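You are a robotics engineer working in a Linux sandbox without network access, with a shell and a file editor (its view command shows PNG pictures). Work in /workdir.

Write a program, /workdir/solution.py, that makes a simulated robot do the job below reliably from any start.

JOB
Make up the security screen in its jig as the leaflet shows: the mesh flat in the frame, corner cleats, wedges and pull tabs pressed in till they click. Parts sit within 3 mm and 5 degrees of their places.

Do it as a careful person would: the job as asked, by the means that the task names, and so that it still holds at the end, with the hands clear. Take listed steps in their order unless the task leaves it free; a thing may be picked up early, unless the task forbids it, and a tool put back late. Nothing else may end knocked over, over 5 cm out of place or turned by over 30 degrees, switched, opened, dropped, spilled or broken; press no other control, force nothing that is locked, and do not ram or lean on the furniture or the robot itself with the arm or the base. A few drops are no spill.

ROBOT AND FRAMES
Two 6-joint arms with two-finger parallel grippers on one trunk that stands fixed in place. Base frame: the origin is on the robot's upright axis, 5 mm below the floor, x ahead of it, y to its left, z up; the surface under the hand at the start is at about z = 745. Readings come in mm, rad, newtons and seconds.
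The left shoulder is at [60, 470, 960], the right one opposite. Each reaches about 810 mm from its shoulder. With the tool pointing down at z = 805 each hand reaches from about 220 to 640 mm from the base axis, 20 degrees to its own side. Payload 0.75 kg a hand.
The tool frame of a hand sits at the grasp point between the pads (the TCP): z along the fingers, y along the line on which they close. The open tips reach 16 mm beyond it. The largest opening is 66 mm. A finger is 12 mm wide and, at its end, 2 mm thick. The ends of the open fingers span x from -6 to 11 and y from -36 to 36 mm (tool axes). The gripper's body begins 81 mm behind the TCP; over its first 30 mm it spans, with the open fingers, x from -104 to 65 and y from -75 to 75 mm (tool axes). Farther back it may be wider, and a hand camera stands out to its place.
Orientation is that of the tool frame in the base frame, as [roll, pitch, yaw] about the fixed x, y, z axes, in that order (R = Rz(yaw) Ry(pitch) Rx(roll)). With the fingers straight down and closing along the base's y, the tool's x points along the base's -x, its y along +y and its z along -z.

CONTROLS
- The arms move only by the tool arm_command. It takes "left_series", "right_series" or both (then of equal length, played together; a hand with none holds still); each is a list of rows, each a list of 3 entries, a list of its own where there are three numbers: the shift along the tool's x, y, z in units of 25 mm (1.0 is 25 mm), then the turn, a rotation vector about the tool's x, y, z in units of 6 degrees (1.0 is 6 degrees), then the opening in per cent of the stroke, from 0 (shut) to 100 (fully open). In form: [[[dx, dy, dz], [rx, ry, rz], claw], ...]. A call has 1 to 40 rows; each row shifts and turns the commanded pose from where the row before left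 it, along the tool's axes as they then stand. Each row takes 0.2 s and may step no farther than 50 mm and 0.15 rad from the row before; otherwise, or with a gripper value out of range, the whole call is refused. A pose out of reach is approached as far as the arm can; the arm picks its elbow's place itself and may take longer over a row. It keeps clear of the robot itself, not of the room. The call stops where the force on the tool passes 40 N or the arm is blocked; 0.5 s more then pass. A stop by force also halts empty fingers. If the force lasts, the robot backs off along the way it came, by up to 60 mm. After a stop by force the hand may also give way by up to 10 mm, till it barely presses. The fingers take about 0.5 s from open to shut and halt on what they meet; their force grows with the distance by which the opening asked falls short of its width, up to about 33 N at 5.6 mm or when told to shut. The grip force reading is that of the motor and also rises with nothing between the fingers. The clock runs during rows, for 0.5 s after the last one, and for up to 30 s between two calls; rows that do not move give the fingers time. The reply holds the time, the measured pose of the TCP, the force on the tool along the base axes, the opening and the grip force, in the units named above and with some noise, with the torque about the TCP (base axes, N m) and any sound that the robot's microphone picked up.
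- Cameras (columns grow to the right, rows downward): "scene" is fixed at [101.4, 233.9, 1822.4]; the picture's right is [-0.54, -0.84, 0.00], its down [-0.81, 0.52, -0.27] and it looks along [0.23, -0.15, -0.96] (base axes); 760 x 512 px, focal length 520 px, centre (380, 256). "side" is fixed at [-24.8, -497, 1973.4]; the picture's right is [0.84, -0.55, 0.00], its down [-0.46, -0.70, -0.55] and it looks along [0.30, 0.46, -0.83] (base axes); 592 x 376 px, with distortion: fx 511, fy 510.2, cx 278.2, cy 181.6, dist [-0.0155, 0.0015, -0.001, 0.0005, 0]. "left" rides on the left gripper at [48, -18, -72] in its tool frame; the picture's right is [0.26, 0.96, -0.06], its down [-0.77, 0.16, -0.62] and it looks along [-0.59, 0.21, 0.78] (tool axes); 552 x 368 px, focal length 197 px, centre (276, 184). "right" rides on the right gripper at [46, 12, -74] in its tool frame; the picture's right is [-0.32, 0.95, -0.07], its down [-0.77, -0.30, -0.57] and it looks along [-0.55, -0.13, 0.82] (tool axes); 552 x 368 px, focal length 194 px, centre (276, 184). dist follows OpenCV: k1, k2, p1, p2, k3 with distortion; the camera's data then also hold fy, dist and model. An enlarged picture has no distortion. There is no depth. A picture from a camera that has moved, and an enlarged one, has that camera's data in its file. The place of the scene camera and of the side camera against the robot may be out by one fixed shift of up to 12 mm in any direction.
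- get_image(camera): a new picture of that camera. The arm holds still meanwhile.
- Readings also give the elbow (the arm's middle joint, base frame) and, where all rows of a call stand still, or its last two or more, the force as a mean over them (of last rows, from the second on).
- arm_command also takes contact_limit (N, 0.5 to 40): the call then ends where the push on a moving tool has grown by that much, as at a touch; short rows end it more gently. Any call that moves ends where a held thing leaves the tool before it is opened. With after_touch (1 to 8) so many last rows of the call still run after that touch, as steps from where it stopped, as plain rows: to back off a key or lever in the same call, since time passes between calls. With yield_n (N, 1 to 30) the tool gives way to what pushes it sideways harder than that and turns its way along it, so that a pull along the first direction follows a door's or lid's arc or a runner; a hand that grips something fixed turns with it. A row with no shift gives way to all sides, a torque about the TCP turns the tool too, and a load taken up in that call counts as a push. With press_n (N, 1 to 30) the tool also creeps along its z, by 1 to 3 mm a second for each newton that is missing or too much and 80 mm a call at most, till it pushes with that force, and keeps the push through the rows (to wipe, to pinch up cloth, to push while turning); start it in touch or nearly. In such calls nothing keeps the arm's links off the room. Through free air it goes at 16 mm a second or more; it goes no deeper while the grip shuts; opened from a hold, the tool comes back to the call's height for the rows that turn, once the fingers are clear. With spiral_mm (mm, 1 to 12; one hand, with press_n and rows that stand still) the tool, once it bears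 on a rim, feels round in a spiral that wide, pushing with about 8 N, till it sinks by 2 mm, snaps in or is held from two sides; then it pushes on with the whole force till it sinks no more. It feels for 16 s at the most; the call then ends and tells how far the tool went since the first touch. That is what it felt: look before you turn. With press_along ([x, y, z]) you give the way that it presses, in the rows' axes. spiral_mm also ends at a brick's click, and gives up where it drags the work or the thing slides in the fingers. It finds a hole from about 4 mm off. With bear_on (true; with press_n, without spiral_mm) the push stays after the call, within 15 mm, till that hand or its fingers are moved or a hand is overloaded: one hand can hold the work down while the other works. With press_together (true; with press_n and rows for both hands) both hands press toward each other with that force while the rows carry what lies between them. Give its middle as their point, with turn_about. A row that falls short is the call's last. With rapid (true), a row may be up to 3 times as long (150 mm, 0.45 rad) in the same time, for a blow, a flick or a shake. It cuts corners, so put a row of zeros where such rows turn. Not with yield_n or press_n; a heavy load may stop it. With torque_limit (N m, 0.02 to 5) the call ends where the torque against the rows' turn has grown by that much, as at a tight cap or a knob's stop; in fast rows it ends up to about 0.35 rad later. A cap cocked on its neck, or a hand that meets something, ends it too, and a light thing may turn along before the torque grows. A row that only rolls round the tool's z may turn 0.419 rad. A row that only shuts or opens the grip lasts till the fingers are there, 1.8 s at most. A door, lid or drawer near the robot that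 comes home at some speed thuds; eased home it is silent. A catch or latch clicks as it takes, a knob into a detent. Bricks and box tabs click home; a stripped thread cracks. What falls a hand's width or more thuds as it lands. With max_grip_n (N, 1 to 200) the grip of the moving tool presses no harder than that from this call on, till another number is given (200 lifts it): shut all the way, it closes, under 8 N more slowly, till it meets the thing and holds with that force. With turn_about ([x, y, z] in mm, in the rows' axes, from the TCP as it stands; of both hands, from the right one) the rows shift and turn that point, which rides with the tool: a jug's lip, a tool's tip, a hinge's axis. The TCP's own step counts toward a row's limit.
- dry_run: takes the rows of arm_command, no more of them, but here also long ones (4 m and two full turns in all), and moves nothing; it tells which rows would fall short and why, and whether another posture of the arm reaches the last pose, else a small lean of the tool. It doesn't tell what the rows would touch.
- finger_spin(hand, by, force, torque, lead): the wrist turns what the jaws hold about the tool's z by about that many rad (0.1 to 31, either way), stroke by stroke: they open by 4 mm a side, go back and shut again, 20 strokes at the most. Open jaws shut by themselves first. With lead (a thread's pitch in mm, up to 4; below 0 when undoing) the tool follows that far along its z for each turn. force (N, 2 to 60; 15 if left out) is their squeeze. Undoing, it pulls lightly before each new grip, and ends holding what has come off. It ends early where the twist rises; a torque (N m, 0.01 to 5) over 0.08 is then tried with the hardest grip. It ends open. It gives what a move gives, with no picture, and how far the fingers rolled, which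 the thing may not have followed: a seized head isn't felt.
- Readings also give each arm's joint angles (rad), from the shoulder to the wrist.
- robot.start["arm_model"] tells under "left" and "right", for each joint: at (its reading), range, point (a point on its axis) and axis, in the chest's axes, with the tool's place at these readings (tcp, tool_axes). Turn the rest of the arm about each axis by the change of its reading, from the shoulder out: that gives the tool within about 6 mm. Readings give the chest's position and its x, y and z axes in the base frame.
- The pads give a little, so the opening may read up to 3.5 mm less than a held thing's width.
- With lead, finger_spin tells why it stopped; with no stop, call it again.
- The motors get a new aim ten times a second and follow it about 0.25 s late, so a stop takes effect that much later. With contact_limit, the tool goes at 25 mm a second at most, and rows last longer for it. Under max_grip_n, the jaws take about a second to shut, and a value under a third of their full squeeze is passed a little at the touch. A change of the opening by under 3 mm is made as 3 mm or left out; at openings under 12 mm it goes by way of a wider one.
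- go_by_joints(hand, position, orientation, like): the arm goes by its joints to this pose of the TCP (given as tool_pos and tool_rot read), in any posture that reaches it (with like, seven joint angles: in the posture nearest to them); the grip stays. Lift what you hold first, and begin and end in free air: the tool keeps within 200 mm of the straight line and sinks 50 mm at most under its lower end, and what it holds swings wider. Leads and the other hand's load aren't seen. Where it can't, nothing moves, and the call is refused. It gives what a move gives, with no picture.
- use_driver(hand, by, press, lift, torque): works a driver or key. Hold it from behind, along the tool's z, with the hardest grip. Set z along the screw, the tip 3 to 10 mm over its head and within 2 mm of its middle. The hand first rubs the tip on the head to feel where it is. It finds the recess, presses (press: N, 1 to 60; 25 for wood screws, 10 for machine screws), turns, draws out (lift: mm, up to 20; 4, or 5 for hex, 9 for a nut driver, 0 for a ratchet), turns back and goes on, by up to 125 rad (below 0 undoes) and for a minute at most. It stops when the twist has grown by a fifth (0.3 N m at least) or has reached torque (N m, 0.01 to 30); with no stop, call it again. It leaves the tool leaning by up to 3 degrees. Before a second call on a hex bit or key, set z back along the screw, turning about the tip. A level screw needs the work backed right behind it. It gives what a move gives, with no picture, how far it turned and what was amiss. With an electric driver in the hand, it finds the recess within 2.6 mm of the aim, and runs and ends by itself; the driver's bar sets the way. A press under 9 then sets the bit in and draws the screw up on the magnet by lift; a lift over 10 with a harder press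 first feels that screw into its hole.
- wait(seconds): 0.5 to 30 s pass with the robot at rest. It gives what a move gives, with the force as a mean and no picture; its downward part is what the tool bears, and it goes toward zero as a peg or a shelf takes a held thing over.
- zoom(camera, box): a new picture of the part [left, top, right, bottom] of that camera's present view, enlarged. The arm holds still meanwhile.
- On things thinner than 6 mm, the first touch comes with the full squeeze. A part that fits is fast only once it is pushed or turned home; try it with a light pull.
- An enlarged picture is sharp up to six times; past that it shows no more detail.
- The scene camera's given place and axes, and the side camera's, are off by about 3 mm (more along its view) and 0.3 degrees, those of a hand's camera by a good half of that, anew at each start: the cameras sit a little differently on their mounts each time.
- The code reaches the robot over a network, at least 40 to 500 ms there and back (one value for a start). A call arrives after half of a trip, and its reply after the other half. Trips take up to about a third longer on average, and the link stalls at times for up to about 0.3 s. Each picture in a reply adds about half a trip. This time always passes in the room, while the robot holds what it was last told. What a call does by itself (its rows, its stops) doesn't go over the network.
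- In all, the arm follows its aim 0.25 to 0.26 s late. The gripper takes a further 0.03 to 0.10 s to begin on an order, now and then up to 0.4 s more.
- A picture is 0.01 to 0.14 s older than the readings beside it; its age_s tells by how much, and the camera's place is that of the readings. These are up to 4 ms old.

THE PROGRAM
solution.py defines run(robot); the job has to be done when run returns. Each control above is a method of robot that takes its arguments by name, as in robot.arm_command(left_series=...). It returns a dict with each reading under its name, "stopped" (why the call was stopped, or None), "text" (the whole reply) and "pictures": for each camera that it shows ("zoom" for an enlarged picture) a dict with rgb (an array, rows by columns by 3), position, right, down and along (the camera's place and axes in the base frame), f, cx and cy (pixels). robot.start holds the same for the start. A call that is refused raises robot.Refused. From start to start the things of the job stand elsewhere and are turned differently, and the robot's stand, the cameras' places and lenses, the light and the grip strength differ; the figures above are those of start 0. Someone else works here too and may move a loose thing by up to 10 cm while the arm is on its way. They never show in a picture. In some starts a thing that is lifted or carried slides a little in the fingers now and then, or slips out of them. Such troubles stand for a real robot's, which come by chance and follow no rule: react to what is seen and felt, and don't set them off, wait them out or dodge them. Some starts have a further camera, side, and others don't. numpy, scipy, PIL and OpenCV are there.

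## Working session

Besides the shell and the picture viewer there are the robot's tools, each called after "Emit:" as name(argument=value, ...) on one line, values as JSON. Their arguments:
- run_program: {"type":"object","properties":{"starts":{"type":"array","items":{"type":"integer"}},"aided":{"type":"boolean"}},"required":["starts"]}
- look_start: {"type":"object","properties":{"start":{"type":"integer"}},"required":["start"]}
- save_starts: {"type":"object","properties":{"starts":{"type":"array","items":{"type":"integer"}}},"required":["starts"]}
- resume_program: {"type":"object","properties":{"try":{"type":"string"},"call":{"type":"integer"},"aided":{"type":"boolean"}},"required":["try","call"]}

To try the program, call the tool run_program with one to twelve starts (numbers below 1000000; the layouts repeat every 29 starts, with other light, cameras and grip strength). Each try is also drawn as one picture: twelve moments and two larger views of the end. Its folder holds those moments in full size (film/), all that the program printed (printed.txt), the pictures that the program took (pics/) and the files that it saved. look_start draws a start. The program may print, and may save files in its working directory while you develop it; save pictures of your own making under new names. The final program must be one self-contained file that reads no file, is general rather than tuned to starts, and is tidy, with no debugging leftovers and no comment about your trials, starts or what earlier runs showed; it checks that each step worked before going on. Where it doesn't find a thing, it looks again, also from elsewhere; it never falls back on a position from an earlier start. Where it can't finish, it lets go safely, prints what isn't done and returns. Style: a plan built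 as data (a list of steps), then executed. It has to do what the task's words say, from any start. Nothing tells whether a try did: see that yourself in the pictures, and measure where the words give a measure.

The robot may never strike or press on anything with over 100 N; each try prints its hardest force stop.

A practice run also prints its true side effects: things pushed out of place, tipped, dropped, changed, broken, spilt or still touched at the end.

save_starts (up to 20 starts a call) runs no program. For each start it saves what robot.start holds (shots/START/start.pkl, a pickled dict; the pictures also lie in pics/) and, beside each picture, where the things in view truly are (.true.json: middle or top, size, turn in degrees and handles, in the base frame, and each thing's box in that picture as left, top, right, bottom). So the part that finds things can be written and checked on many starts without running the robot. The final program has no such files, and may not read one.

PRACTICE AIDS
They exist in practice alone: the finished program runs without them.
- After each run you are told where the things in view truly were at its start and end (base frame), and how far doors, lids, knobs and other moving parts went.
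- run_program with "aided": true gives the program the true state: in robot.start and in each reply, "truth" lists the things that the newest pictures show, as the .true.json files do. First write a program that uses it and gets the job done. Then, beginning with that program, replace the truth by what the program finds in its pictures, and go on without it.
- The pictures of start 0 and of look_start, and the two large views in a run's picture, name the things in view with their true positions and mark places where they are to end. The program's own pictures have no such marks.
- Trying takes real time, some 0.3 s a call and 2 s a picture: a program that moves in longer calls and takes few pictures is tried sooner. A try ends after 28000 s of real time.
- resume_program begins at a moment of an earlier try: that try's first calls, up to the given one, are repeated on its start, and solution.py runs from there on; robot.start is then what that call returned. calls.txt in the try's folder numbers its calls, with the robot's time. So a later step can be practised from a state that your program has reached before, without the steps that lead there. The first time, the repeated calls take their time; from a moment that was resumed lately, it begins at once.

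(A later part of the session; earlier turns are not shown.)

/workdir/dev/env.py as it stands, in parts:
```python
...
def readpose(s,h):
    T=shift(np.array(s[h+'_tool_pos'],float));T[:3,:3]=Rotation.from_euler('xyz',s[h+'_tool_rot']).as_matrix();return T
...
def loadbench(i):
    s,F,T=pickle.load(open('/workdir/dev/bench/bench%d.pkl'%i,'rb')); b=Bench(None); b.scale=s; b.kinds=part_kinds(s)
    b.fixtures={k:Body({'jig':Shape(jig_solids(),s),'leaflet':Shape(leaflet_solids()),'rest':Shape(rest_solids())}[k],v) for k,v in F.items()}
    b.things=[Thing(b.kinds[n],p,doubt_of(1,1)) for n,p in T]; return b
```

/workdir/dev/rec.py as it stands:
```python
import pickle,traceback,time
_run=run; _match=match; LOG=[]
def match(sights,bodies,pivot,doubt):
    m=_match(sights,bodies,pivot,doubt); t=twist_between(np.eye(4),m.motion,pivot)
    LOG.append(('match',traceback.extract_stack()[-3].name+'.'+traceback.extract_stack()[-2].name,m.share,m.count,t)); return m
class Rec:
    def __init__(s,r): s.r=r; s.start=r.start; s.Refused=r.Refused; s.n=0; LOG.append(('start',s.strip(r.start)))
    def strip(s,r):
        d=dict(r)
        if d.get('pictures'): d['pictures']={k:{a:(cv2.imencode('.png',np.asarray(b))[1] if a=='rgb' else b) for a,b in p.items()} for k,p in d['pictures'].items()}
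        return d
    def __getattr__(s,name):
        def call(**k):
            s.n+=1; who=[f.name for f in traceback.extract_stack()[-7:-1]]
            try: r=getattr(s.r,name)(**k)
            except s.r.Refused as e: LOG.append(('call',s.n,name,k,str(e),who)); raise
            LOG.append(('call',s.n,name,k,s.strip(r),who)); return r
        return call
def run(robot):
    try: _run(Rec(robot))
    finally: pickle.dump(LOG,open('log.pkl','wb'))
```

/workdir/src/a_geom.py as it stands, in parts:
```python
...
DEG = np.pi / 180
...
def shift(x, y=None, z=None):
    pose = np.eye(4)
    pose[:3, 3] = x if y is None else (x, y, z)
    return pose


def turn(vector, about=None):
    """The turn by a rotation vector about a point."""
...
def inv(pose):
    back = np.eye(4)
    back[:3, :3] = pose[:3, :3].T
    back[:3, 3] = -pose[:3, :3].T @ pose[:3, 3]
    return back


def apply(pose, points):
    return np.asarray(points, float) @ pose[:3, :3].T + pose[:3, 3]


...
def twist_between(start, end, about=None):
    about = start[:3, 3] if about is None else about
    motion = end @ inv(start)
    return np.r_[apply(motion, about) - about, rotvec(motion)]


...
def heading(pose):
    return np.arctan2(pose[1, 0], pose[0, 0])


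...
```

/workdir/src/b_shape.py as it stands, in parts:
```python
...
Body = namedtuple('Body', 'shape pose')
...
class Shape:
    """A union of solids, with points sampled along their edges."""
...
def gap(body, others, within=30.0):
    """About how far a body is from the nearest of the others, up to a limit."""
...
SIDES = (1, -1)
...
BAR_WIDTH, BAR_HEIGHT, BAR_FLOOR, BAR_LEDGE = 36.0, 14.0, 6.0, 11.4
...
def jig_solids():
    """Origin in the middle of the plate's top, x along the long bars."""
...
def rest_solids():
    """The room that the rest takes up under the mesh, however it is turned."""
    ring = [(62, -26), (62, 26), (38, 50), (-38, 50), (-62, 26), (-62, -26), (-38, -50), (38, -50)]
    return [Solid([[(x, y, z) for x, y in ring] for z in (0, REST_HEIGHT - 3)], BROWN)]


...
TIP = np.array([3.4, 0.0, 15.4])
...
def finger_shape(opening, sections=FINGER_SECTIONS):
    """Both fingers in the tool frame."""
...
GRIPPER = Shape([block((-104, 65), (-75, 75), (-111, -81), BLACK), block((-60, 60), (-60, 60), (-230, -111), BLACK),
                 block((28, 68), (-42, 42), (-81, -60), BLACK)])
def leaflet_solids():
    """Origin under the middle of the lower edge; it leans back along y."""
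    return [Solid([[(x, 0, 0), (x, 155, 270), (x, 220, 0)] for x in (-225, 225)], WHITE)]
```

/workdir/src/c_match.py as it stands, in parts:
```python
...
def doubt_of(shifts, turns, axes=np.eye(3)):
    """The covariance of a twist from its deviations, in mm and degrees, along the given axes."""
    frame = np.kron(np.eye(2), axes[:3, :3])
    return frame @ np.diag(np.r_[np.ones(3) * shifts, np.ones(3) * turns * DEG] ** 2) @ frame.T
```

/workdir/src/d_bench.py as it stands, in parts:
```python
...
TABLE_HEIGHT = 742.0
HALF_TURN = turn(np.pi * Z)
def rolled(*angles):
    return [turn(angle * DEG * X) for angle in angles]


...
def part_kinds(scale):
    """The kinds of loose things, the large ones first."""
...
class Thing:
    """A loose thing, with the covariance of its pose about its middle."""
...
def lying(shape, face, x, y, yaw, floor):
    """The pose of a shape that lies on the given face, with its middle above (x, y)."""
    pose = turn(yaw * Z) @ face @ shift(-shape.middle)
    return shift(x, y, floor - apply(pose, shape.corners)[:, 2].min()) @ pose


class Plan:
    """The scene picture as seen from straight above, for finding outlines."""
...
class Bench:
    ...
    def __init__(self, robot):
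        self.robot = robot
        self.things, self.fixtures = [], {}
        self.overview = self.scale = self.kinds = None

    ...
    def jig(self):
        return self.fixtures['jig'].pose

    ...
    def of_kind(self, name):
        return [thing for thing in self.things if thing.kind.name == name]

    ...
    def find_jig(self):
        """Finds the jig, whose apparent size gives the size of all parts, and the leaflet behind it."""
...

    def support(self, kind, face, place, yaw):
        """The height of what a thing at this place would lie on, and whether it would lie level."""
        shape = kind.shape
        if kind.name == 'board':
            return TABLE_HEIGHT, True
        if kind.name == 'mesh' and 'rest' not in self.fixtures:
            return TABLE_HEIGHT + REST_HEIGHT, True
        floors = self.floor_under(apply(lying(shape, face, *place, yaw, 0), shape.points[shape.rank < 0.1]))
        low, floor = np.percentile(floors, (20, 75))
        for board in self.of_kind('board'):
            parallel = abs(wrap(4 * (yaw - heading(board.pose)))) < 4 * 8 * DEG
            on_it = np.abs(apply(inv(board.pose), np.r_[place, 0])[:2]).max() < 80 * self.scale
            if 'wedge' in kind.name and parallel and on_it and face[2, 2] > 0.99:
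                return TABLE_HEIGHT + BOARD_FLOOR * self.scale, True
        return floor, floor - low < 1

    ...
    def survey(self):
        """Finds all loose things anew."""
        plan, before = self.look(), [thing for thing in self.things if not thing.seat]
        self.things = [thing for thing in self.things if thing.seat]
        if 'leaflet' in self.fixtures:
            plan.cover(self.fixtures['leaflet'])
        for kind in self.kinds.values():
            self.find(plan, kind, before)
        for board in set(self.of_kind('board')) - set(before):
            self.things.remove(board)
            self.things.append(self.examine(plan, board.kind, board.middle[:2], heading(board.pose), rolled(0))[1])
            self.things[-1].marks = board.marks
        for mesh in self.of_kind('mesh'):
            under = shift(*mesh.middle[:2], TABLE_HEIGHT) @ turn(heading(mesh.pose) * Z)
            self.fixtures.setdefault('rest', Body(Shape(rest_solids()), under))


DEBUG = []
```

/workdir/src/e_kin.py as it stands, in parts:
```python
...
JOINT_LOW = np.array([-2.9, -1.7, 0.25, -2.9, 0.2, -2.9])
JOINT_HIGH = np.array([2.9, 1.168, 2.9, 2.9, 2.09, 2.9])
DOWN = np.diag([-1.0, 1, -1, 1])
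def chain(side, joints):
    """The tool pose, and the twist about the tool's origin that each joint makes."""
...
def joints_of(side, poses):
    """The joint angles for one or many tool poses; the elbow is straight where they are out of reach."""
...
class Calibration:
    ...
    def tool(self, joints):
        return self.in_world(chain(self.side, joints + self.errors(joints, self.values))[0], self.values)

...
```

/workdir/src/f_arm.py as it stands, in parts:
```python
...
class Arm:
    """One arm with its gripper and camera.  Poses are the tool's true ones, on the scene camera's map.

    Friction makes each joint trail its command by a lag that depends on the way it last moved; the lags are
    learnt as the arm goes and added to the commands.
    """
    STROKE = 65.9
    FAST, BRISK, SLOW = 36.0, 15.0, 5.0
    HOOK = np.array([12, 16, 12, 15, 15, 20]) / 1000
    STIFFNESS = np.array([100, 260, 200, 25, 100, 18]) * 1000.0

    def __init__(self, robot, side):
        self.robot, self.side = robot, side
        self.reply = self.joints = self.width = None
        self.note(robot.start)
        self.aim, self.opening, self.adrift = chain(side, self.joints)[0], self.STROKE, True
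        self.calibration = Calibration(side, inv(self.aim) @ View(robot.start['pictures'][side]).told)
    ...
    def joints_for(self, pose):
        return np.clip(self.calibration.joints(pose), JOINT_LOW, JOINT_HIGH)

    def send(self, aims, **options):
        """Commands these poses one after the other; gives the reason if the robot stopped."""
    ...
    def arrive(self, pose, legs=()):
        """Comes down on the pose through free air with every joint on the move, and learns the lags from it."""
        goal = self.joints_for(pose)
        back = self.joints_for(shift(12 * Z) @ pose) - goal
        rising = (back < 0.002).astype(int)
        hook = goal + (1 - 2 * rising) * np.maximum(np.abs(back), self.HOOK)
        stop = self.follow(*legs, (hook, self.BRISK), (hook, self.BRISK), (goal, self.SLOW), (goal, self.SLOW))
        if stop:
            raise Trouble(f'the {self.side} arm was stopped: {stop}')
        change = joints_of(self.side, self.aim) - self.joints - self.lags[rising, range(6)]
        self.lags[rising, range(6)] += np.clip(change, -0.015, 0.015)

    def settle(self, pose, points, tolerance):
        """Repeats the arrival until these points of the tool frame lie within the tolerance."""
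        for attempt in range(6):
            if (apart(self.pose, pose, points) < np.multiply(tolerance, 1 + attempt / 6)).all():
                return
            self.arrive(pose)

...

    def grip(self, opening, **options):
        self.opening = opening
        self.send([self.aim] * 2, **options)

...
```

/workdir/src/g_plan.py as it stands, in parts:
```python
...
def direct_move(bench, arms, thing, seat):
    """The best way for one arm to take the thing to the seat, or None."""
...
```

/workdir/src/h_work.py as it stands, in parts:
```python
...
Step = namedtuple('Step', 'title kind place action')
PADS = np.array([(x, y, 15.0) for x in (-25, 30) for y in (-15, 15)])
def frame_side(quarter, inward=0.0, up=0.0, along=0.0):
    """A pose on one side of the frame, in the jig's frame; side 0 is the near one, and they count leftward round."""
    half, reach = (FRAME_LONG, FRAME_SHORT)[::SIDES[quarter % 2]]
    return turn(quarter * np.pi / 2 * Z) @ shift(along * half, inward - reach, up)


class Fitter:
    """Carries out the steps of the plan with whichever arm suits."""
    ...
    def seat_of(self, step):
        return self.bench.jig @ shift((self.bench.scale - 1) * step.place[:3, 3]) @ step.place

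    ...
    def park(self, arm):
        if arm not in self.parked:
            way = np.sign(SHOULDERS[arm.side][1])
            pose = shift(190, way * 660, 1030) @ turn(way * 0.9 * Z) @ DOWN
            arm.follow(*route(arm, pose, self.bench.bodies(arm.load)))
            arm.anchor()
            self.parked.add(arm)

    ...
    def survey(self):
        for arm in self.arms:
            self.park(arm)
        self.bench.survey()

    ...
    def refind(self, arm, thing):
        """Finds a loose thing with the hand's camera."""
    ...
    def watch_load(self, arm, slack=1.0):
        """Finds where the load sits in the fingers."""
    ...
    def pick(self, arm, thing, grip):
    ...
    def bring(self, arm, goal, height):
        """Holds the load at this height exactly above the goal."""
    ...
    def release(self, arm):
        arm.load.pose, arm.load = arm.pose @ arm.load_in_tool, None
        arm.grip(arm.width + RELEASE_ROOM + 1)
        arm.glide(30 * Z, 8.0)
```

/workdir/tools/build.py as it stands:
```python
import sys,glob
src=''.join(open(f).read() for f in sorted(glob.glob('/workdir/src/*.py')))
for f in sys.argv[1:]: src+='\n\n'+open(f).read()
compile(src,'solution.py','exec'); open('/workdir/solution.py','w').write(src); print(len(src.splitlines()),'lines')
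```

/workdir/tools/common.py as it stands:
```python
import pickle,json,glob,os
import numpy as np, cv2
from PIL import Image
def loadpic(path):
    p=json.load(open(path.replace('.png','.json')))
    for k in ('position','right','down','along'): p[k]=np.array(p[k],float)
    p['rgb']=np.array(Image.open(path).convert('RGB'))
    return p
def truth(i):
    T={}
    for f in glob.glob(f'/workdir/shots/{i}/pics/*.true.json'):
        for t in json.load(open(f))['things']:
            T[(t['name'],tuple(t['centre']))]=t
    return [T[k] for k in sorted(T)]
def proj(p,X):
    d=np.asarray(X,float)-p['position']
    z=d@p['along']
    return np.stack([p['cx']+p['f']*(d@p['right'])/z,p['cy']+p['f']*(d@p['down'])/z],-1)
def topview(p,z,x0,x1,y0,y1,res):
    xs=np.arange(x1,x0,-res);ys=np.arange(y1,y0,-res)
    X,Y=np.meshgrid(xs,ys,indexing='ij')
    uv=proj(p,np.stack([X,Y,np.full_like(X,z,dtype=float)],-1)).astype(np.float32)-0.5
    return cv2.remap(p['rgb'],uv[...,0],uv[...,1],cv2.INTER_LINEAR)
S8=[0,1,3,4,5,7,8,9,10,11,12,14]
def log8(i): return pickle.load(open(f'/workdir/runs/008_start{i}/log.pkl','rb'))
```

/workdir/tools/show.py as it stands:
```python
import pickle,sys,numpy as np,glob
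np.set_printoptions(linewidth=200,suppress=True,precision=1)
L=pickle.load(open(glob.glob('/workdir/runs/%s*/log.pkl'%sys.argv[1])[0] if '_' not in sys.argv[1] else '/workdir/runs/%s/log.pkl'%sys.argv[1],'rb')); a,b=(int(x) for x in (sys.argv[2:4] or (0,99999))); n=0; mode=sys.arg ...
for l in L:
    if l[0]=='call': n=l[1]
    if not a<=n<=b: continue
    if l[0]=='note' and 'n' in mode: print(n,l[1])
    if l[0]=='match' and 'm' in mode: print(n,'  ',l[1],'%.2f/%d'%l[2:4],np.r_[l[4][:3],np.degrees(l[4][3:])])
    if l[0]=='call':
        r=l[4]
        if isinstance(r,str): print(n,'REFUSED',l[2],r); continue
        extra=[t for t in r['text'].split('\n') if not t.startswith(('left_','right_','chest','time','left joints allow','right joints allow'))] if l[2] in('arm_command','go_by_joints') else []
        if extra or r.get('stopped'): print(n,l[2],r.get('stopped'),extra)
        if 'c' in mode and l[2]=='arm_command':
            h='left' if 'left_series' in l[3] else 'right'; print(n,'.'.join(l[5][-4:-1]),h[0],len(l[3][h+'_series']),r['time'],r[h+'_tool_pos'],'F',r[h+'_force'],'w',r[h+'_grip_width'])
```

```bash
cd /workdir && cat > /tmp/an.py <<'E'
exec(open('/workdir/dev/env.py').read())
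np.set_printoptions(precision=2)
for i in(0,1,3):
    L=pickle.load(open('runs/012_start%d/log.pkl'%i,'rb')); D=[l for l in L if l[0]=='data']
    Q=np.array([l[2] for l in D]); O=np.array([l[3] for l in D]); M=np.array([l[1] for l in D])
    for m in set(M): O[M==m]-=O[M==m].mean(0)
    T=np.array([chain('left',q)[0] for q in Q]); J=chain('left',Q[0])[1]
    e=Rotation.from_matrix(T[:,:3,:3]).as_euler('xyz'); C=np.c_[T[:,:3,3],e*1000,Q*1000]
    dq=-O[:,:6]+O[:,12:18]*1e6/Arm.STIFFNESS
    print(i,'creep',O[:,18:].std(0),'dq true sd',dq.std(0),'pose',(dq@J.T/1000*[1,1,1,1e3,1e3,1e3]).std(0))
    print(np.corrcoef(O[:,:6].T,O[:,12:18].T)[:6,6:].diagonal())
    for k in range(6):
        best=[]
        for c in range(12):
            ps=np.arange(.4,3,.02) if c<3 else np.arange(3,25,.1)
            r=[abs(np.mean(O[:,6+k]*np.exp(2j*np.pi*C[:,c]/p)))/O[:,6+k].std()*1.41 for p in ps]; best.append((round(max(r),2),c,round(ps[np.argmax(r)],2)))
        print('  ',k,[tuple(map(float,b)) for b in sorted(best)[::-1][:3]])
E
python3 /tmp/an.py
```

```text
0 creep [0.27 0.7  1.08 1.07 1.22 1.02] dq true sd [1.46 2.49 4.17 2.48 3.97 3.48] pose [1.58 0.99 1.48 2.93 6.46 3.02]
[-0.18 -0.27 -0.25  0.03 -0.12 -0.12]
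   0 [(0.35, 10.0, 4.3), (0.34, 5.0, 6.9), (0.32, 4.0, 3.9)]
   1 [(0.38, 8.0, 3.4), (0.32, 1.0, 0.6), (0.28, 5.0, 5.3)]
   2 [(0.36, 5.0, 3.3), (0.34, 2.0, 2.2), (0.31, 0.0, 0.46)]
   3 [(0.48, 5.0, 3.5), (0.33, 11.0, 8.0), (0.33, 1.0, 0.6)]
   4 [(0.34, 3.0, 5.2), (0.34, 0.0, 0.46), (0.33, 10.0, 8.2)]
   5 [(0.34, 8.0, 6.4), (0.3, 1.0, 0.46), (0.27, 3.0, 3.8)]
1 creep [0.36 1.11 2.07 1.78 2.46 1.59] dq true sd [ 1.76  5.02  8.62  3.42 10.3   4.36] pose [ 3.25  1.42  5.44  5.76 17.35  3.24]
[ 0.03 -0.32 -0.06 -0.12 -0.45 -0.07]
   0 [(0.38, 1.0, 0.4), (0.35, 9.0, 16.0), (0.31, 7.0, 5.3)]
   1 [(0.34, 0.0, 1.84), (0.33, 7.0, 6.1), (0.32, 10.0, 4.2)]
   2 [(0.39, 1.0, 0.4), (0.35, 3.0, 10.2), (0.33, 9.0, 4.4)]
   3 [(0.43, 6.0, 13.2), (0.32, 9.0, 5.7), (0.29, 3.0, 3.1)]
   4 [(0.36, 9.0, 15.2), (0.35, 3.0, 10.2), (0.34, 10.0, 3.7)]
   5 [(0.38, 8.0, 14.3), (0.36, 7.0, 23.0), (0.35, 1.0, 1.74)]
3 creep [0.47 1.4  1.67 1.49 2.29 1.8 ] dq true sd [2.67 3.72 6.9  4.19 7.18 3.83] pose [ 2.69  2.1   3.96  3.98 13.64  5.61]
[-0.13 -0.36 -0.2  -0.11 -0.24 -0.28]
   0 [(0.35, 10.0, 10.8), (0.35, 9.0, 6.1), (0.34, 11.0, 12.8)]
   1 [(0.37, 10.0, 11.1), (0.35, 11.0, 24.9), (0.35, 2.0, 1.44)]
   2 [(0.36, 2.0, 0.4), (0.35, 0.0, 0.46), (0.33, 9.0, 6.0)]
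   3 [(0.45, 9.0, 6.2), (0.39, 5.0, 4.0), (0.33, 0.0, 2.18)]
   4 [(0.39, 9.0, 6.0), (0.39, 2.0, 0.4), (0.36, 3.0, 9.2)]
   5 [(0.34, 8.0, 4.2), (0.31, 5.0, 6.0), (0.29, 11.0, 19.6)]
```

```bash
cd /workdir && cat > /tmp/an.py <<'E'
exec(open('/workdir/dev/env.py').read())
np.set_printoptions(precision=0)
I=lambda x:str(np.round(x).astype(int))
for i in(1,):
    L=pickle.load(open('runs/012_start%d/log.pkl'%i,'rb')); n={}
    for k,l in enumerate(L):
        if l[0]=='data' and l[1] in('3+dup','3','2big','joints'):
            n[l[1]]=n.get(l[1],0)+1
            if n[l[1]]>8: continue
            q=l[2]; out=[]
            for c in (L[k-2],L[k-1]):
                R=c[4]; qm=joints_of('left',readpose(R,'left')); tau=chain('left',q)[1].T@np.r_[R['left_force'],np.array(R['left_torque'])*1000]/Arm.STIFFNESS*1000
                out+=[I((q-qm)*1000),I(tau)]
            print(l[1].ljust(7),*[o.ljust(27) for o in out])
E
python3 /tmp/an.py
```

```text
3+dup   [  7 -10  -6   4   0   7]   [ 1 -9 -9 -4 -8 -7]         [  7 -12  -4   1  -1   9]   [ 2  0  4 -2  7 -5]        
3+dup   [  8 -14  -2   0  -2   7]   [ 1 -8 -9 -5 -8 -8]         [  8 -15  -2  -3  -2   9]   [  3  -8 -10  -2  -9  -5]  
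3+dup   [  6 -15   4   5 -12  -1]   [ 1  0  3 -4  6 -7]         [  6 -15   4   2 -12   1]   [-3 -3  0 -7  2 -7]        
3+dup   [  6  -8 -12   2  -2   2]   [-5 -5 -1 -5  4 -2]         [  6  -8 -12   2  -2   2]   [ 1 -5 -1  1  3 -2]        
3+dup   [  7  -6 -14   2  -2  11]   [ 3 -5 -2 -2  1 -7]         [  7  -6 -14   2  -2  11]   [ 0 -4 -1 -5  3 -6]        
3+dup   [  6  -5 -17   5   6   2]   [-3 -4 -4 -7 -2 -5]         [  6  -5 -17   7   6  -1]   [-5 -7 -6 -9 -4 -7]        
3+dup   [  6  -7 -13   0   5   7]   [-4 -8 -8 -9 -7 -7]         [  6  -8 -13   0   5   7]   [ 1 -6 -8 -2 -7 -5]        
3+dup   [  7 -18   2  -4 -12  13]   [ 1 -1  6 -1 12 -3]         [  7 -18   2  -4 -12  13]   [-2  1  6 -6 11 -6]        
3       [  7 -16   2  -1  -8  12]   [ -7  -4  -1 -10   1  -6]   [  7 -16   2  -2  -8  11]   [ 4 -4 -1 -2  2 -8]        
3       [  8 -18  15   1 -15  11]   [ 0 -6 -7 -6 -5 -7]         [  9 -17  10  -2 -11  14]   [-1 -6 -7 -6 -6 -7]        
3       [  5 -10  -2   7  -4   6]   [-4 -9 -9 -8 -6 -7]         [  5 -10  -3   2  -2   8]   [-5 -7 -8 -8 -7 -5]        
3       [  7 -14   3   1  -6  11]   [-5 -4 -2 -9  0 -5]         [  7 -18   4  -1  -6  12]   [-2 -6 -7 -6 -6 -6]        
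3       [  7 -10  -1   5  -6   0]   [-5 -8 -8 -7 -6 -4]         [  7 -10  -1   5  -5   0]   [ -8  -8  -8 -13  -7  -7]  
3       [  7 -15   7   2  -9  11]   [ -6  -7  -8 -10  -8  -7]   [  6 -15   1   2  -4   7]   [-4 -7 -8 -8 -8 -6]        
3       [  8 -10  -2  -1  -1  11]   [ -9 -10 -10 -11  -8  -4]   [  7 -10  -2  -1  -1  10]   [ 6 -8 -8  1 -7 -5]        
3       [ 6 -7 -8  7 -1  3]         [ -8  -5  -4 -12  -2  -6]   [ 6 -7 -8  7 -1  3]         [-3 -5 -3 -8 -1 -6]        
2big    [  6  -1 -20   2   4  10]   [-1 -8 -7 -6 -5 -6]         [  6  -1 -21   2   6  10]   [-4 -8 -9 -9 -8 -7]        
2big    [  7 -11  -2   3  -4  10]   [ 2 -8 -8  0 -6 -4]         [  6 -11  -4   2  -2   6]   [ 3 -3  0 -1  3 -5]        
2big    [  4 -14   7   3  -8   8]   [-3 -5 -5 -7 -3 -7]         [  4 -13   1   4  -3   5]   [ 1 -7 -8 -4 -8 -6]        
2big    [ 5 -8 -6  5 -1  3]         [-2 -8 -8 -7 -6 -8]         [ 5 -8 -7  5  1  3]         [ 1 -7 -8 -5 -7 -7]        
2big    [  6 -12   0   3  -6   9]   [ -6  -8  -9 -10  -7  -5]   [  6 -12  -4   1  -1   8]   [ -7  -6  -7 -11  -7  -5]  
2big    [  6 -15  10   0 -14  13]   [ 0 -7 -6 -6 -3 -8]         [  5 -17   7   2 -10   9]   [ 0 -5 -2 -6  1 -8]        
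2big    [  5  -5 -10   4   0   6]   [-1 -6 -6 -6 -5 -6]         [  5  -5 -13   1   4   7]   [-3 -8 -8 -9 -7 -8]        
2big    [  4  -7 -11   2   1   7]   [ 3 -5 -4 -2 -3 -5]         [  4 -11 -11   1  -1   8]   [ 1 -2  3 -3  8 -5]        
joints  [ 5 -9 -4 -1 -3 10]         [ 6 -6 -7  0 -6 -5]         [ 5 -8 -8 -1  1 10]         [-1 -9 -9 -7 -7 -7]        
joints  [  5  -4 -15   4   8   2]   [-3 -5 -5 -8 -5 -6]         [  4  -5 -15   4   8   1]   [ 1 -7 -7 -4 -6 -6]        
joints  [  4 -14 -10   3 -10   4]   [ 3  4 12 -1 18 -6]         [  4 -14 -10   3  -9   4]   [ 3  3 11 -3 19 -7]        
joints  [  4 -10  -2   3  -3   4]   [-2 -6 -6 -4 -6 -5]         [  4 -10  -6   0   1   6]   [-4 -8 -8 -8 -7 -5]        
joints  [  4 -11  -3   3  -4   5]   [ 5 -3 -1 -2  2 -7]         [  4 -13  -5   2  -6   4]   [-2 -2  4 -7  9 -6]        
joints  [  4 -12   0   5  -8   1]   [ 1 -6 -6 -4 -4 -5]         [  4 -13  -2   0  -5   4]   [ 0 -7 -8 -3 -7 -4]        
joints  [  7 -15   6  -5 -11  14]   [10 -6 -5  2 -4 -8]         [  6 -13  -2  -5  -4  13]   [ 3 -7 -8 -1 -7 -5]        
joints  [ 4 -8 -5  8 -3  4]         [ 1 -9 -9 -3 -6 -6]         [  4 -11  -5   1  -2   7]   [-3 -6 -3 -5  0 -3]        
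```

```bash
cd /workdir && python3 - <<'E'
p='src/f_arm.py'; s=open(p).read()
s=s.replace("HOOK = np.array([12, 16, 12, 15, 15, 20]) / 1000","HOOK = np.array([14, 26, 24, 24, 24, 26]) / 1000")
s=s.replace("back = self.joints_for(shift(12 * Z) @ pose) - goal","back = self.joints_for(shift(14 * Z) @ pose) - goal")
s=s.replace("rising = (back < 0.002).astype(int)","rising = (back < 0.004).astype(int)")
s=s.replace("(goal, self.SLOW), (goal, self.SLOW))","(goal, 9.0))")
s=s.replace("self.lags[rising, range(6)] += np.clip(change, -0.015, 0.015)","self.lags[:, range(6)] += np.clip(change, -0.015, 0.015) * np.where(rising == [[0], [1]], 0.6, 0.2)").replace("self.lags[:, range(6)] +=","self.lags +=")
s=s.replace('''    def grip(self''','''    def nudge(self, step):
        """Shifts the command itself."""
        return self.send([shift(step) @ self.aim])

    def push(self, force):
        """Bears on what the fingertips touch with this force and lets off again; tells whether it clicked."""
        pose, rates = chain(self.side, self.joints)
        give = rates.T @ np.r_[force, np.cross(pose[:3, :3] @ TIP, force)] / self.STIFFNESS
        start = joints_of(self.side, self.aim)
        self.send([chain(self.side, start + share * give)[0] for share in (0.25, 0.5, 0.7, 0.85, 1, 1, 1, 0.6, 0.3, 0)])
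        return 'click' in self.reply['text'].lower()

    def grip(self''')
open(p,'w').write(s)
E
cat > dev/dbg.py <<'E'
import pickle,os
np.set_printoptions(linewidth=200,suppress=True,precision=1)
def note(*a): LOG.append(('note',' '.join(str(x) for x in a)))
def tw(a,b,about=None):
    t=twist_between(a,b,about); return np.r_[t[:3],t[3:]/DEG]
_arr=Arm.arrive
def arrive(s,pose,*a,**k):
    _arr(s,pose,*a,**k); LOG.append(('move','arrive %s lag %s'%(tw(pose,s.pose),((joints_of(s.side,s.aim)-s.joints)*1000).round().astype(int))))
Arm.arrive=arrive
_gl=Arm.glide
def glide(s,step,*a,**k):
    p=shift(step)@s.pose; r=_gl(s,step,*a,**k); LOG.append(('move','glide %s err %s'%(step,tw(p,s.pose)))); return r
Arm.glide=glide
def save_state(f):
    b=f.bench
    A=[({k:v for k,v in vars(a).items() if k not in('robot','calibration','load','reply')},vars(a.calibration),a in f.parked,a in f.calibrated,b.things.index(a.load) if a.load else None) for a in f.arms]
    T=[{**vars(t),'kind':t.kind.name,'seat':t.seat and tuple(t.seat)} for t in b.things]
    LOG.append(('state',pickle.dumps((A,T,b.scale,{k:v.pose for k,v in b.fixtures.items()}))))
def load_state(f,run,call):
    n=0
    for l in pickle.load(open('/workdir/runs/%s/log.pkl'%run,'rb')):
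        if l[0]=='call': n=l[1]
        if l[0]=='state' and n==call: A,T,s,F=pickle.loads(l[1])
    b=f.bench; b.scale=s; b.kinds=part_kinds(s)
    b.fixtures={k:Body({'jig':Shape(jig_solids(),s),'leaflet':Shape(leaflet_solids()),'rest':Shape(rest_solids())}[k],v) for k,v in F.items()}
    b.things=[]
    for d in T:
        t=Thing(None,None,None); vars(t).update(d); t.kind=b.kinds[t.kind]
        if t.seat: t.seat=([st for st in globals().get('PLAN',[]) if st.title==t.seat[0]] or [Step(*t.seat)])[0]
        b.things.append(t)
    for a,(v,c,p,k,ld) in zip(f.arms,A):
        vars(a).update(v); vars(a.calibration).update(c); a.load=None if ld is None else b.things[ld]
        if p: f.parked.add(a)
        if k: f.calibrated.add(a)
    if hasattr(f.robot,'strip'): f.robot.n=call
def extra(r): return [r['stopped']]+[t for t in r['text'].split('\n') if not t.startswith(('left','right','chest','time'))]
E
cat > dev/x2.py <<'E'
def run(robot):
    f=Fitter(robot); b=f.bench
    for a in f.arms: f.park(a)
    b.find_jig(); f.survey()
    steps=[Step('','long bar',frame_side(k),0) for k in(2,0)]+[Step('','short bar',frame_side(k),0) for k in(1,3)]+[Step('','cleat',frame_side(k,0,6.2,-1),0) for k in (0,3,1,2)]
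    for n,st in enumerate(steps):
        seat=f.seat_of(st)
        mv=min(filter(None,(direct_move(b,f.arms,t,seat) for t in b.of_kind(st.kind) if not t.seat)),key=lambda m:m.cost)
        note('STEP %s %s cost %.2f'%(st.kind,mv.arm.side,mv.cost)); arm=mv.arm; th=mv.thing
        f.pick(arm,th,mv.grip)
        goal=mv.goal@shift(0,-1.2*(st.kind=='short bar'),0)
        f.bring(arm,goal,{'long bar':12,'short bar':19,'cleat':13}[st.kind])
        arm.glide((goal-th.pose)[2,3]*Z)
        f.watch_load(arm,2.); note('in seat %s'%tw(seat,th.pose))
        f.release(arm); th.doubt=doubt_of(1.5,1.5); f.refind(arm,th); print(st.kind,tw(seat,th.pose)); th.seat=st
        th.pose=mv.goal; save_state(f)
        if st.kind=='cleat':
            spot=apply(seat,[(10,10,15.6),(25,8,15.6),(10,10,15.6),(10,10,15.6)][n-4]); P=arm.pose.copy(); P[:3,3]+=spot-apply(P,TIP)
            arm.grip(0); arm.settle(shift(8*Z)@P,PADS,(1.,1.,2)); arm.glide((P-arm.pose)[2,3]*Z-Z); print(' touch',tw(P,arm.pose)[:3])
            start=joints_of(arm.side,arm.aim); pose,rates=chain(arm.side,arm.joints)
            for F in (3,6,10,14,18,22,26,30):
                arm.send([chain(arm.side,start+rates.T@np.r_[-F*Z,np.cross(pose[:3,:3]@TIP,-F*Z)]/Arm.STIFFNESS)[0]]*2)
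                print(' ',F,tw(P,arm.pose,spot)[:3],arm.reply[arm.side+'_force'],extra(arm.reply))
                if arm.reply['stopped'] or 'click' in arm.reply['text']: break
            arm.glide(35*Z,8.); f.refind(arm,th); print(' after',tw(seat,th.pose)); th.pose=mv.goal; save_state(f)
E
sed -i "s/    if l\[0\]=='note' and 'n' in mode: print(n,l\[1\])/    if l[0]=='note' and 'n' in mode or l[0]=='move' and 'v' in mode: print(n,l[1])\n    if l[0]=='state' and 's' in mode: print(n,'state')/" tools/show.py
python3 tools/build.py dev/dbg.py dev/x2.py dev/rec.py
```

```text
1359 lines
```

Emit:
run_program(starts=[0], aided=true)

```text
start 0: the program crashed; ended at 142 s after 81 calls; force stops 0; side effects: none; picture: runs/013_start0/film.png
truly, at the start (base frame, mm): long frame bar middle [675.0, 393.0, 752.0], turned 54.0 degrees; short frame bar middle [364.0, 419.0, 752.0], turned -74.0 degrees; long frame bar middle [510.0, 473.0, 752.0], turned -66.0 degrees; short frame bar middle [299.0, 354.0, 752.0], turned -75.0 degrees; steel mesh sheet middle [523.0, -199.0, 772.0], turned -80.0 degrees; corner cleat middle [291.0, 573.0, 753.0], turned 123.0 degrees; long mesh wedge middle [398.0, -228.0, 761.0], turned -85.0 degrees; corner cleat middle [224.0, 391.0, 753.0], turned 1.0 degrees; short mesh wedge middle [314.0, -235.0, 761.0], turned 95.0 degrees; pull tab middle [292.0, -8.0, 752.0], turned -11.0 degrees; corner cleat middle [287.0, 169.0, 753.0], turned 87.0 degrees; long mesh wedge middle [356.0, -231.0, 761.0], turned -85.0 degrees; corner cleat middle [252.0, 77.0, 753.0], turned 25.0 degrees; short mesh wedge middle [473.0, -66.0, 752.0], turned 3.0 degrees; pull tab middle [294.0, -72.0, 752.0], turned -77.0 degrees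; wedge board middle [335.0, -233.0, 753.0], turned -85.0 degrees
truly, at the end (base frame, mm): long frame bar middle [384.0, 96.0, 764.0], turned -85.0 degrees; short frame bar middle [422.0, 354.0, 752.0], turned -73.0 degrees; long frame bar middle [527.0, 110.0, 764.0], turned 95.0 degrees; short frame bar middle [299.0, 354.0, 752.0], turned -75.0 degrees; steel mesh sheet middle [523.0, -199.0, 772.0], turned -80.0 degrees; corner cleat middle [291.0, 573.0, 753.0], turned 123.0 degrees; long mesh wedge middle [398.0, -228.0, 761.0], turned -85.0 degrees; corner cleat middle [224.0, 391.0, 753.0], turned 1.0 degrees; short mesh wedge middle [314.0, -235.0, 761.0], turned 95.0 degrees; pull tab middle [292.0, -8.0, 752.0], turned -11.0 degrees; corner cleat middle [287.0, 169.0, 753.0], turned 87.0 degrees; long mesh wedge middle [356.0, -231.0, 761.0], turned -85.0 degrees; corner cleat middle [252.0, 77.0, 753.0], turned 25.0 degrees; short mesh wedge middle [473.0, -66.0, 752.0], turned 3.0 degrees; pull tab middle [294.0, -72.0, 752.0], turned -77.0 degrees; pull handle box middle [375.0, -853.0, 758.0], turned -87.0 degrees
long bar [-0.1  0.6  0.2 -0.6  0.2  0.4]
long bar [ 0.2 -1.2  0.7 -0.1 -0.   0.1]
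Traceback (most recent call last):
  File "solution.py", line 1358, in run
    try: _run(Rec(robot))
         ~~~~^^^^^^^^^^^^
  File "solution.py", line 1321, in run
    f.pick(arm,th,mv.grip)
    ~~~~~~^^^^^^^^^^^^^^^^
  File "solution.py", line 1244, in pick
    self.refind(arm, thing)
    ~~~~~~~~~~~^^^^^^^^^^^^
  File "solution.py", line 1225, in refind
    raise Trouble(f'the {thing.kind.name} is not where it was')
<run_path>.Trouble: the short bar is not where it was
```

```bash
cd /workdir && cat > src/g_plan.py <<'E'
# ---------------------------------------------------------------- choosing grips, ways and resting places

# pose: of the tool in the part's frame; opening: before the fingers shut; depth: of the fingertips below the top.
Grip = namedtuple('Grip', 'pose width opening depth cost')
Hold = namedtuple('Hold', 'cost arm grip pose')
Move = namedtuple('Move', 'cost arm thing grip goal final')
LEANS = (0, 10, -10, 20, -20, 28, -28, 35, -35, 41, -41, 46, -46)
RELEASE_ROOM, RELAY_COST = 7.0, 2.0


def pinches(spots, width, depth, rolls=(0,), yaw=0.0, leans=LEANS, room=11.0):
    """Grips across a part; a spot is the point between the lowest corners of the fingertips, with its cost."""
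    grips = []
    for (*spot, cost), lean, roll, flip in itertools.product(spots, leans, rolls, (0, np.pi)):
        rise = width / 2 * np.sin(abs(roll) * DEG) + 5 * np.sin(abs(lean) * DEG)
        pose = (shift(spot + rise * Z) @ turn(yaw * Z) @ turn(roll * DEG * X) @ turn(lean * DEG * Y)
                @ turn(flip * Z) @ DOWN @ shift(-TIP))
        camera_low = max(0, -pose[2, 0])
        grips.append(Grip(pose, width, width + room, depth,
                          cost + (lean / 45) ** 2 + 2 * camera_low ** 2 + abs(roll) / 6))
    return grips


def spots_along(offsets, y, z, lever):
    return [(way * x, y, z, (x / lever) ** 2) for x in offsets for way in SIDES[:1 + bool(x)]]


@functools.lru_cache(maxsize=None)
def upright_grips(name, scale):
    """The grips on a part that stands as it does in the screen."""
    if 'bar' in name:
        offsets = scale * np.array((0, 20, 38, 60, 76) if 'long' in name else (0, 14, 30, 46))
        return pinches(spots_along(offsets, BAR_WIDTH / 2 * scale, 2.0, 50), BAR_WIDTH * scale, 12 * scale,
                       (0, 6, -6, 11, -11))
    if 'wedge' in name:
        offsets = scale * np.array((0, 25, 50, 70, 90) if 'long' in name else (0, 22, 45))
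        return pinches(spots_along(offsets, 0, 6.5 * scale, 70), 16 * scale, 8.5 * scale, (0, 7, -7, 14, -14))
    if name == 'cleat':
        spots = [(x * scale, 7.75 * scale, 7.3 * scale, ((x - 22) / 25) ** 2) for x in (25, 33, 41)]
        return [grip for legs, yaw in ((spots, 0), ([(y, x, z, cost) for x, y, z, cost in spots], np.pi / 2))
                for grip in pinches(legs, 15 * scale, 8.5 * scale, (0, 7, -7, 14, -14), yaw)]
    return [grip for width, yaw, cost in ((7, 0, 0), (26, np.pi / 2, 0.3))
            for grip in pinches([(0, 0, 16 * scale, cost)], width * scale, 13 * scale, yaw=yaw)]


def toppled_grips(thing, scale):
    """For a thing that lies on another face: that face, grips to carry it, grips to roll it on, and the next face."""
    roll = np.arctan2(thing.pose[2, 1], thing.pose[2, 2]) / DEG
    if thing.kind.name == 'tab':
        faces, spots = (90, 8), [(0, 5.5 * scale, 1.2, 0)]
        sets = [pinches(spots, 32 * scale, 13 * scale, yaw=np.pi / 2, leans=leans)
                for leans in ((0, 15, -15, 30, -30), (-42,))]
    elif 'wedge' in thing.kind.name:
        # The faces before and after, the width, and the tool's roll for rolling on.
        *faces, width, tilt = min(((49, 0, 17, 35), (90, 49, 15, 12), (180, 100, 16, 35)), key=lambda r: abs(r[0] - roll))
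        offsets = scale * np.array((0, 25, 45))
        sets = [pinches(spots_along(offsets, 0, 1.8, 70), width * scale, 15 * scale, (0, 8, -8)),
                pinches(spots_along(offsets, 0, 1.8, 70), width * scale, 15 * scale, (tilt,), leans=(0, 10, -10), room=7)]
    else:
        faces, sets = (roll, 0), [[], []]
    before, after = rolled(*faces)
    frame = inv(lying(thing.kind.shape, before, 0, 0, 0, 0))
    return before, *([grip._replace(pose=frame @ grip.pose) for grip in grips] for grips in sets), after


def strain(arm, poses):
    """How awkward these tool poses are for the arm; infinite out of its reach."""
    joints = arm.calibration.joints(poses)
    room = np.minimum(joints - JOINT_LOW, JOINT_HIGH - joints) / (0.4, 0.17, 0.45, 1.4, 0.25, 0.6)
    return np.where((room > 0.1).all(-1), 1.5 * (np.maximum(1 - room, 0) ** 2).sum(-1), np.inf)


def hand_fits(pose, opening, obstacles):
    """Whether the fingers and the gripper keep clear of the table and the obstacles."""
    parts = ((GRIPPER, 6.0), (finger_shape(round(opening)), -1.0))
    return (all(apply(pose, shape.corners)[:, 2].min() > TABLE_HEIGHT + least for shape, least in parts)
            and all(gap(Body(shape, pose), obstacles, 8.0) > least for shape, least in parts))


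def alike(kind, pose):
    """The poses that look the same as this one."""
    return [pose, pose @ HALF_TURN][:1 + kind.symmetric]


def holds(arms, poses, grips, obstacles, room, most=40):
    """The best ways to hold a thing that has one of the poses, with this much more opening than for the pick."""
    found, table = [], np.array([grip.pose for grip in grips]).reshape(-1, 4, 4)
    for arm, pose in itertools.product(arms, poses) if grips else ():
        found += [Hold(cost + grip.cost, arm, grip, pose) for cost, grip in zip(strain(arm, pose @ table), grips)]
    found = sorted((hold for hold in found if hold.cost < np.inf), key=lambda hold: hold.cost)
    fitting = (hold for hold in found if hand_fits(hold.pose @ hold.grip.pose, hold.grip.opening + room, obstacles))
    return list(itertools.islice(fitting, most))


def relay(bench, thing, grips, arms, face, later):
    """The best move that lays the thing down on the face, such that one of the later holds can take it there."""
    obstacles = bench.bodies(thing)
    first = holds(arms, [thing.pose], grips, obstacles, 1.0)
    places, crowding = bench.free_places(thing, face)
    if not (first and later and len(places)):
        return None
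    costs = [np.array([hold.cost + 0.5 * strain(hold.arm, places @ hold.grip.pose) for hold in group])
             for group in (first, later)]
    bounds, best = crowding + costs[0].min(0) + costs[1].min(0), None

    def fitting(group, column, place):
        order = [k for k in np.argsort(column)[:8] if column[k] < np.inf]
        return next(((column[k], group[k]) for k in order
                     if hand_fits(place @ group[k].grip.pose, group[k].grip.opening, obstacles)), (np.inf, None))

    for k in np.argsort(bounds)[:600]:
        if bounds[k] + RELAY_COST + 0.2 > (best.cost if best else 1e9):
            break
        (cost, hold), (more, _) = (fitting(group, table[:, k], places[k]) for group, table in zip((first, later), costs))
        cost += more + crowding[k] + RELAY_COST
        if cost < (best.cost if best else np.inf):
            best = Move(cost, hold.arm, thing, hold.grip, places[k], False)
    return best


def next_move(bench, arms, things, seat):
    """The best move that takes one of the things to the seat, or to where it can be taken there from; or None."""
    kind, moves = things[0].kind, []
    grips = upright_grips(kind.name, bench.scale)
    seating = [hold for arm in arms for hold in holds([arm], alike(kind, seat), grips, bench.bodies(*things), -4.0, 60)]
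    upright = [thing for thing in things if thing.pose[2, 2] > 0.9]
    for thing, (cost, arm, grip, goal) in itertools.product(upright, seating):
        cost += 0.5 * strain(arm, thing.pose @ grip.pose)
        if cost < np.inf and hand_fits(thing.pose @ grip.pose, grip.opening + 1, bench.bodies(thing)):
            moves.append(Move(cost, arm, thing, grip, goal, True))
    seating = sorted(seating, key=lambda hold: hold.cost)[:40]
    for thing in things:
        if seating and any(move.cost < seating[0].cost + RELAY_COST + 0.5 for move in moves):
            break
        if thing in upright:
            move = relay(bench, thing, grips, arms, np.eye(4), seating)
        else:
            thing.pose = max(alike(kind, thing.pose), key=lambda pose: pose[2, 1])
            face, carrying, rolling, next_face = toppled_grips(thing, bench.scale)
            later = [Hold(grip.cost + RELAY_COST, arm, grip, None) for arm in arms for grip in rolling]
            move = (relay(bench, thing, rolling, arms, next_face, seating if next_face[2, 2] > 0.9 else later)
                    or relay(bench, thing, carrying, arms, face, later))
        moves += [move] if move else []
    return min(moves, key=lambda move: move.cost, default=None)


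def route(arm, goal, obstacles):
    """The lowest way through the air to above the goal, as legs for the arm."""
    carried = [Body(GRIPPER, np.eye(4)), Body(finger_shape(Arm.STROKE), np.eye(4))]
    carried += [Body(arm.load.kind.shape, arm.load_in_tool)] if arm.load else []

    def lowest(pose):
        return min(apply(pose @ place, shape.corners)[:, 2].min() for shape, place in carried) - TABLE_HEIGHT

    def room(pose):
        return min(lowest(pose), *(gap(Body(shape, pose @ place), obstacles) for shape, place in carried))

    trials = []
    for drawn_in, height in itertools.product((0, 0.25, 0.5), (55, 85, 130)):
        up, over = (arm.joints_for(shift(max(height - lowest(pose), 0) * Z) @ pose) for pose in (arm.pose, goal))
        middle = np.clip((up + over) / 2 + drawn_in * np.array([0, -0.6, 1, 0, -0.4, 0]), JOINT_LOW, JOINT_HIGH)
        samples = np.vstack([np.linspace(up, middle, 8), np.linspace(middle, over, 8)[1:]])
        trials.append((min(room(arm.calibration.tool(joints)) for joints in samples), up, middle, over))
        if trials[-1][0] > 15:
            break
    _, up, middle, over = max(trials, key=lambda trial: trial[0])
    return [(up, Arm.BRISK), (middle, Arm.FAST), (over, Arm.FAST)]


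E
python3 - <<'E'
p='src/d_bench.py'; s=open(p).read()
s=s.replace('''    def support(self''','''    def free_places(self, thing, face):
        """Poses in which the thing could lie on the table where things have lain, and how crowded they are."""
        def cells(points):
            return np.round((points[..., :2] - Plan.CORNER) / Plan.STEP).astype(np.int32)

        taken, worktop = np.zeros((2, *Plan.SIZE), np.uint8)
        cv2.fillConvexPoly(worktop, cv2.convexHull(cells(self.footprints)[:, ::-1]), 1)
        for shape, pose in self.bodies(thing):
            cv2.fillConvexPoly(taken, cv2.convexHull(cells(apply(pose, shape.corners))[:, ::-1]), 1)
        room = cv2.distanceTransform(1 - taken, cv2.DIST_L2, 3) * Plan.STEP * worktop
        shape, middles = thing.kind.shape, np.argwhere(room[::6, ::6] > 12) * 6 * Plan.STEP + Plan.CORNER
        poses = np.array([lying(shape, face, 0, 0, yaw * DEG, TABLE_HEIGHT) for yaw in range(0, 360, 10)])
        poses = (np.array([shift(x, y, 0) for x, y in middles]).reshape(-1, 1, 4, 4) @ poses).reshape(-1, 4, 4)
        outline = shape.points[np.argsort(shape.rank)[:60]] @ poses[:, :3, :3].transpose(0, 2, 1) + poses[:, None, :3, 3]
        least = room[tuple(np.clip(cells(outline), 0, np.subtract(Plan.SIZE, 1)).T)].min(0)
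        detour = np.linalg.norm(poses[:, :2, 3] - self.jig[:2, 3], axis=1) / 1500
        return poses[least > 10], (detour + np.maximum(1 - least / 40, 0) ** 2 * 2)[least > 10]

    def support(self''')
s=s.replace("self.overview = self.scale = self.kinds = None","self.overview = self.scale = self.kinds = self.footprints = None")
s=s.replace('''            self.fixtures.setdefault('rest', Body(Shape(rest_solids()), under))
''','''            self.fixtures.setdefault('rest', Body(Shape(rest_solids()), under))
        if self.footprints is None:
            bodies = [self.fixtures['jig'], *(thing.body for thing in self.things)]
            self.footprints = np.vstack([apply(pose, shape.corners) for shape, pose in bodies])
''')
open(p,'w').write(s)
p='dev/env.py'; s=open(p).read()
s=s.replace("for n,p in T]; return b","for n,p in T if abs(p[1,3])<590 or p[1,3]>0]; b.footprints=np.vstack([apply(p,s.corners) for s,p in [b.fixtures['jig']]+[t.body for t in b.things]]); return b")
open(p,'w').write(s)
p='dev/dbg.py'; s=open(p).read()
s=s.replace("(A,T,b.scale,","(A,T,b.footprints,b.scale,").replace("A,T,s,F=","A,T,fp,s,F=").replace("b=f.bench; b.scale=s;","b=f.bench; b.footprints=fp; b.scale=s;")
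open(p,'w').write(s)
E
cat > dev/t_plan.py <<'E'
exec(open('/workdir/dev/env.py').read())
class R: pass
for i in map(int,sys.argv[1:]):
    b=loadbench(i); r=R(); r.start=pickle.load(open('/workdir/shots/%d/start.pkl'%i,'rb')); f=Fitter(r); f.bench=b; out=[]; t0=time.time()
    steps=[('long bar',frame_side(k)) for k in(2,0)]+[('short bar',frame_side(k)) for k in(1,3)]+[('cleat',frame_side(k,0,6.2,-1)) for k in range(4)]+[('mesh',shift(0,0,11.4))]+[('long wedge',frame_side(k,24.1,7)) for k in(2,0)]+[('short wedge',frame_side(k,24.1,7)) for k in(1,3)]+[('tab',frame_side(k,8.6,6.2)) for k in(1,3)]
    for kind,pl in steps:
        st=Step('',kind,pl,0); seat=f.seat_of(st); T=[t for t in b.of_kind(kind) if not t.seat]; txt=''.join(w[0] for w in kind.split()).upper()+':'
        for hop in range(5):
            if not T: break
            mv=next_move(b,f.arms,T,seat) if kind!='mesh' else None
            if not mv: txt+='XXX'*(kind!='mesh'); T[0].pose=seat; T[0].seat=st; break
            txt+=mv.arm.side[0]+('%.0f'%mv.grip.cost if mv.grip.cost>1 else ''); mv.thing.pose=mv.goal
            if mv.final: mv.thing.seat=st; break
            if mv.goal[2,2]>.9: mv.thing.pose=lying(mv.thing.kind.shape,np.eye(4),*mv.thing.middle[:2],heading(mv.goal),TABLE_HEIGHT)
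        out.append(txt)
    print(i,' '.join(out),'%.0fs'%(time.time()-t0),flush=True)
E
python3 dev/t_plan.py 0 1 3 4 5 7 & python3 dev/t_plan.py 8 9 10 11 12 14; wait
```

```text
0 LB:l LB:l SB:l SB:l C:l C:l C:l C:l M: LW:rl LW:r SW:r SW:rl T:r2r T:r2l 11s
1 LB:l3 LB:l2l SB:lr SB:l C:l C:r C:lr C:l M: LW:rl1 LW:r SW:r SW:rl T:lr T:ll2l 13s
8 LB:l2 LB:l SB:lr SB:l C:l C:l C:lr C:l M: LW:rl1 LW:r SW:r SW:rllll T:rr T:r2l 29s
3 LB:l LB:l SB:l SB:l C:l C:r C:l2 C:l M: LW:r1 LW:r SW:r SW:rl T:r2r T:ll2l 11s
9 LB:l LB:l SB:l SB:l C:l C:l C:lr2 C:l M: LW:rl LW:r4l SW:XXX SW:XXX T:ll2r T:ll 15s
4 LB:l2 LB:l SB:XXX SB:l3l C:l C:r C:r C:l M: LW:r2 LW:r SW:r SW:rl T:ll2r T:ll2l 14s
10 LB:lr LB:l1 SB:lr SB:l2l C:r C:r C:r C:l2 M: LW:r LW:r SW:r SW:r2r T:rr T:lr2r 11s
5 LB:XXX LB:lr SB:lr SB:lr C:r C:r C:r C:lr2 M: LW:r LW:r SW:r SW:r T:lr T:l2r 9s
11 LB:l2 LB:l SB:XXX SB:l C:l C:r C:lr C:l M: LW:rl1 LW:r SW:r SW: T:lr T:ll2l 11s
7 LB:XXX LB:l SB:XXX SB:l C:l C:r C:lr C:l M: LW:r2 LW:r SW:r SW:rl T:l2r T:rl2l 12s
12 LB:l1 LB:l SB:XXX SB:l C:l C:r C:r C:l M: LW:r1 LW:r6r SW:r SW:rl T:lr T:rl2l 12s
14 LB:XXX LB:l SB:XXX SB:l C:l C:r C:r C:l M: LW:r LW:r SW:r SW:r T:l2r T:ll2l 10s
```

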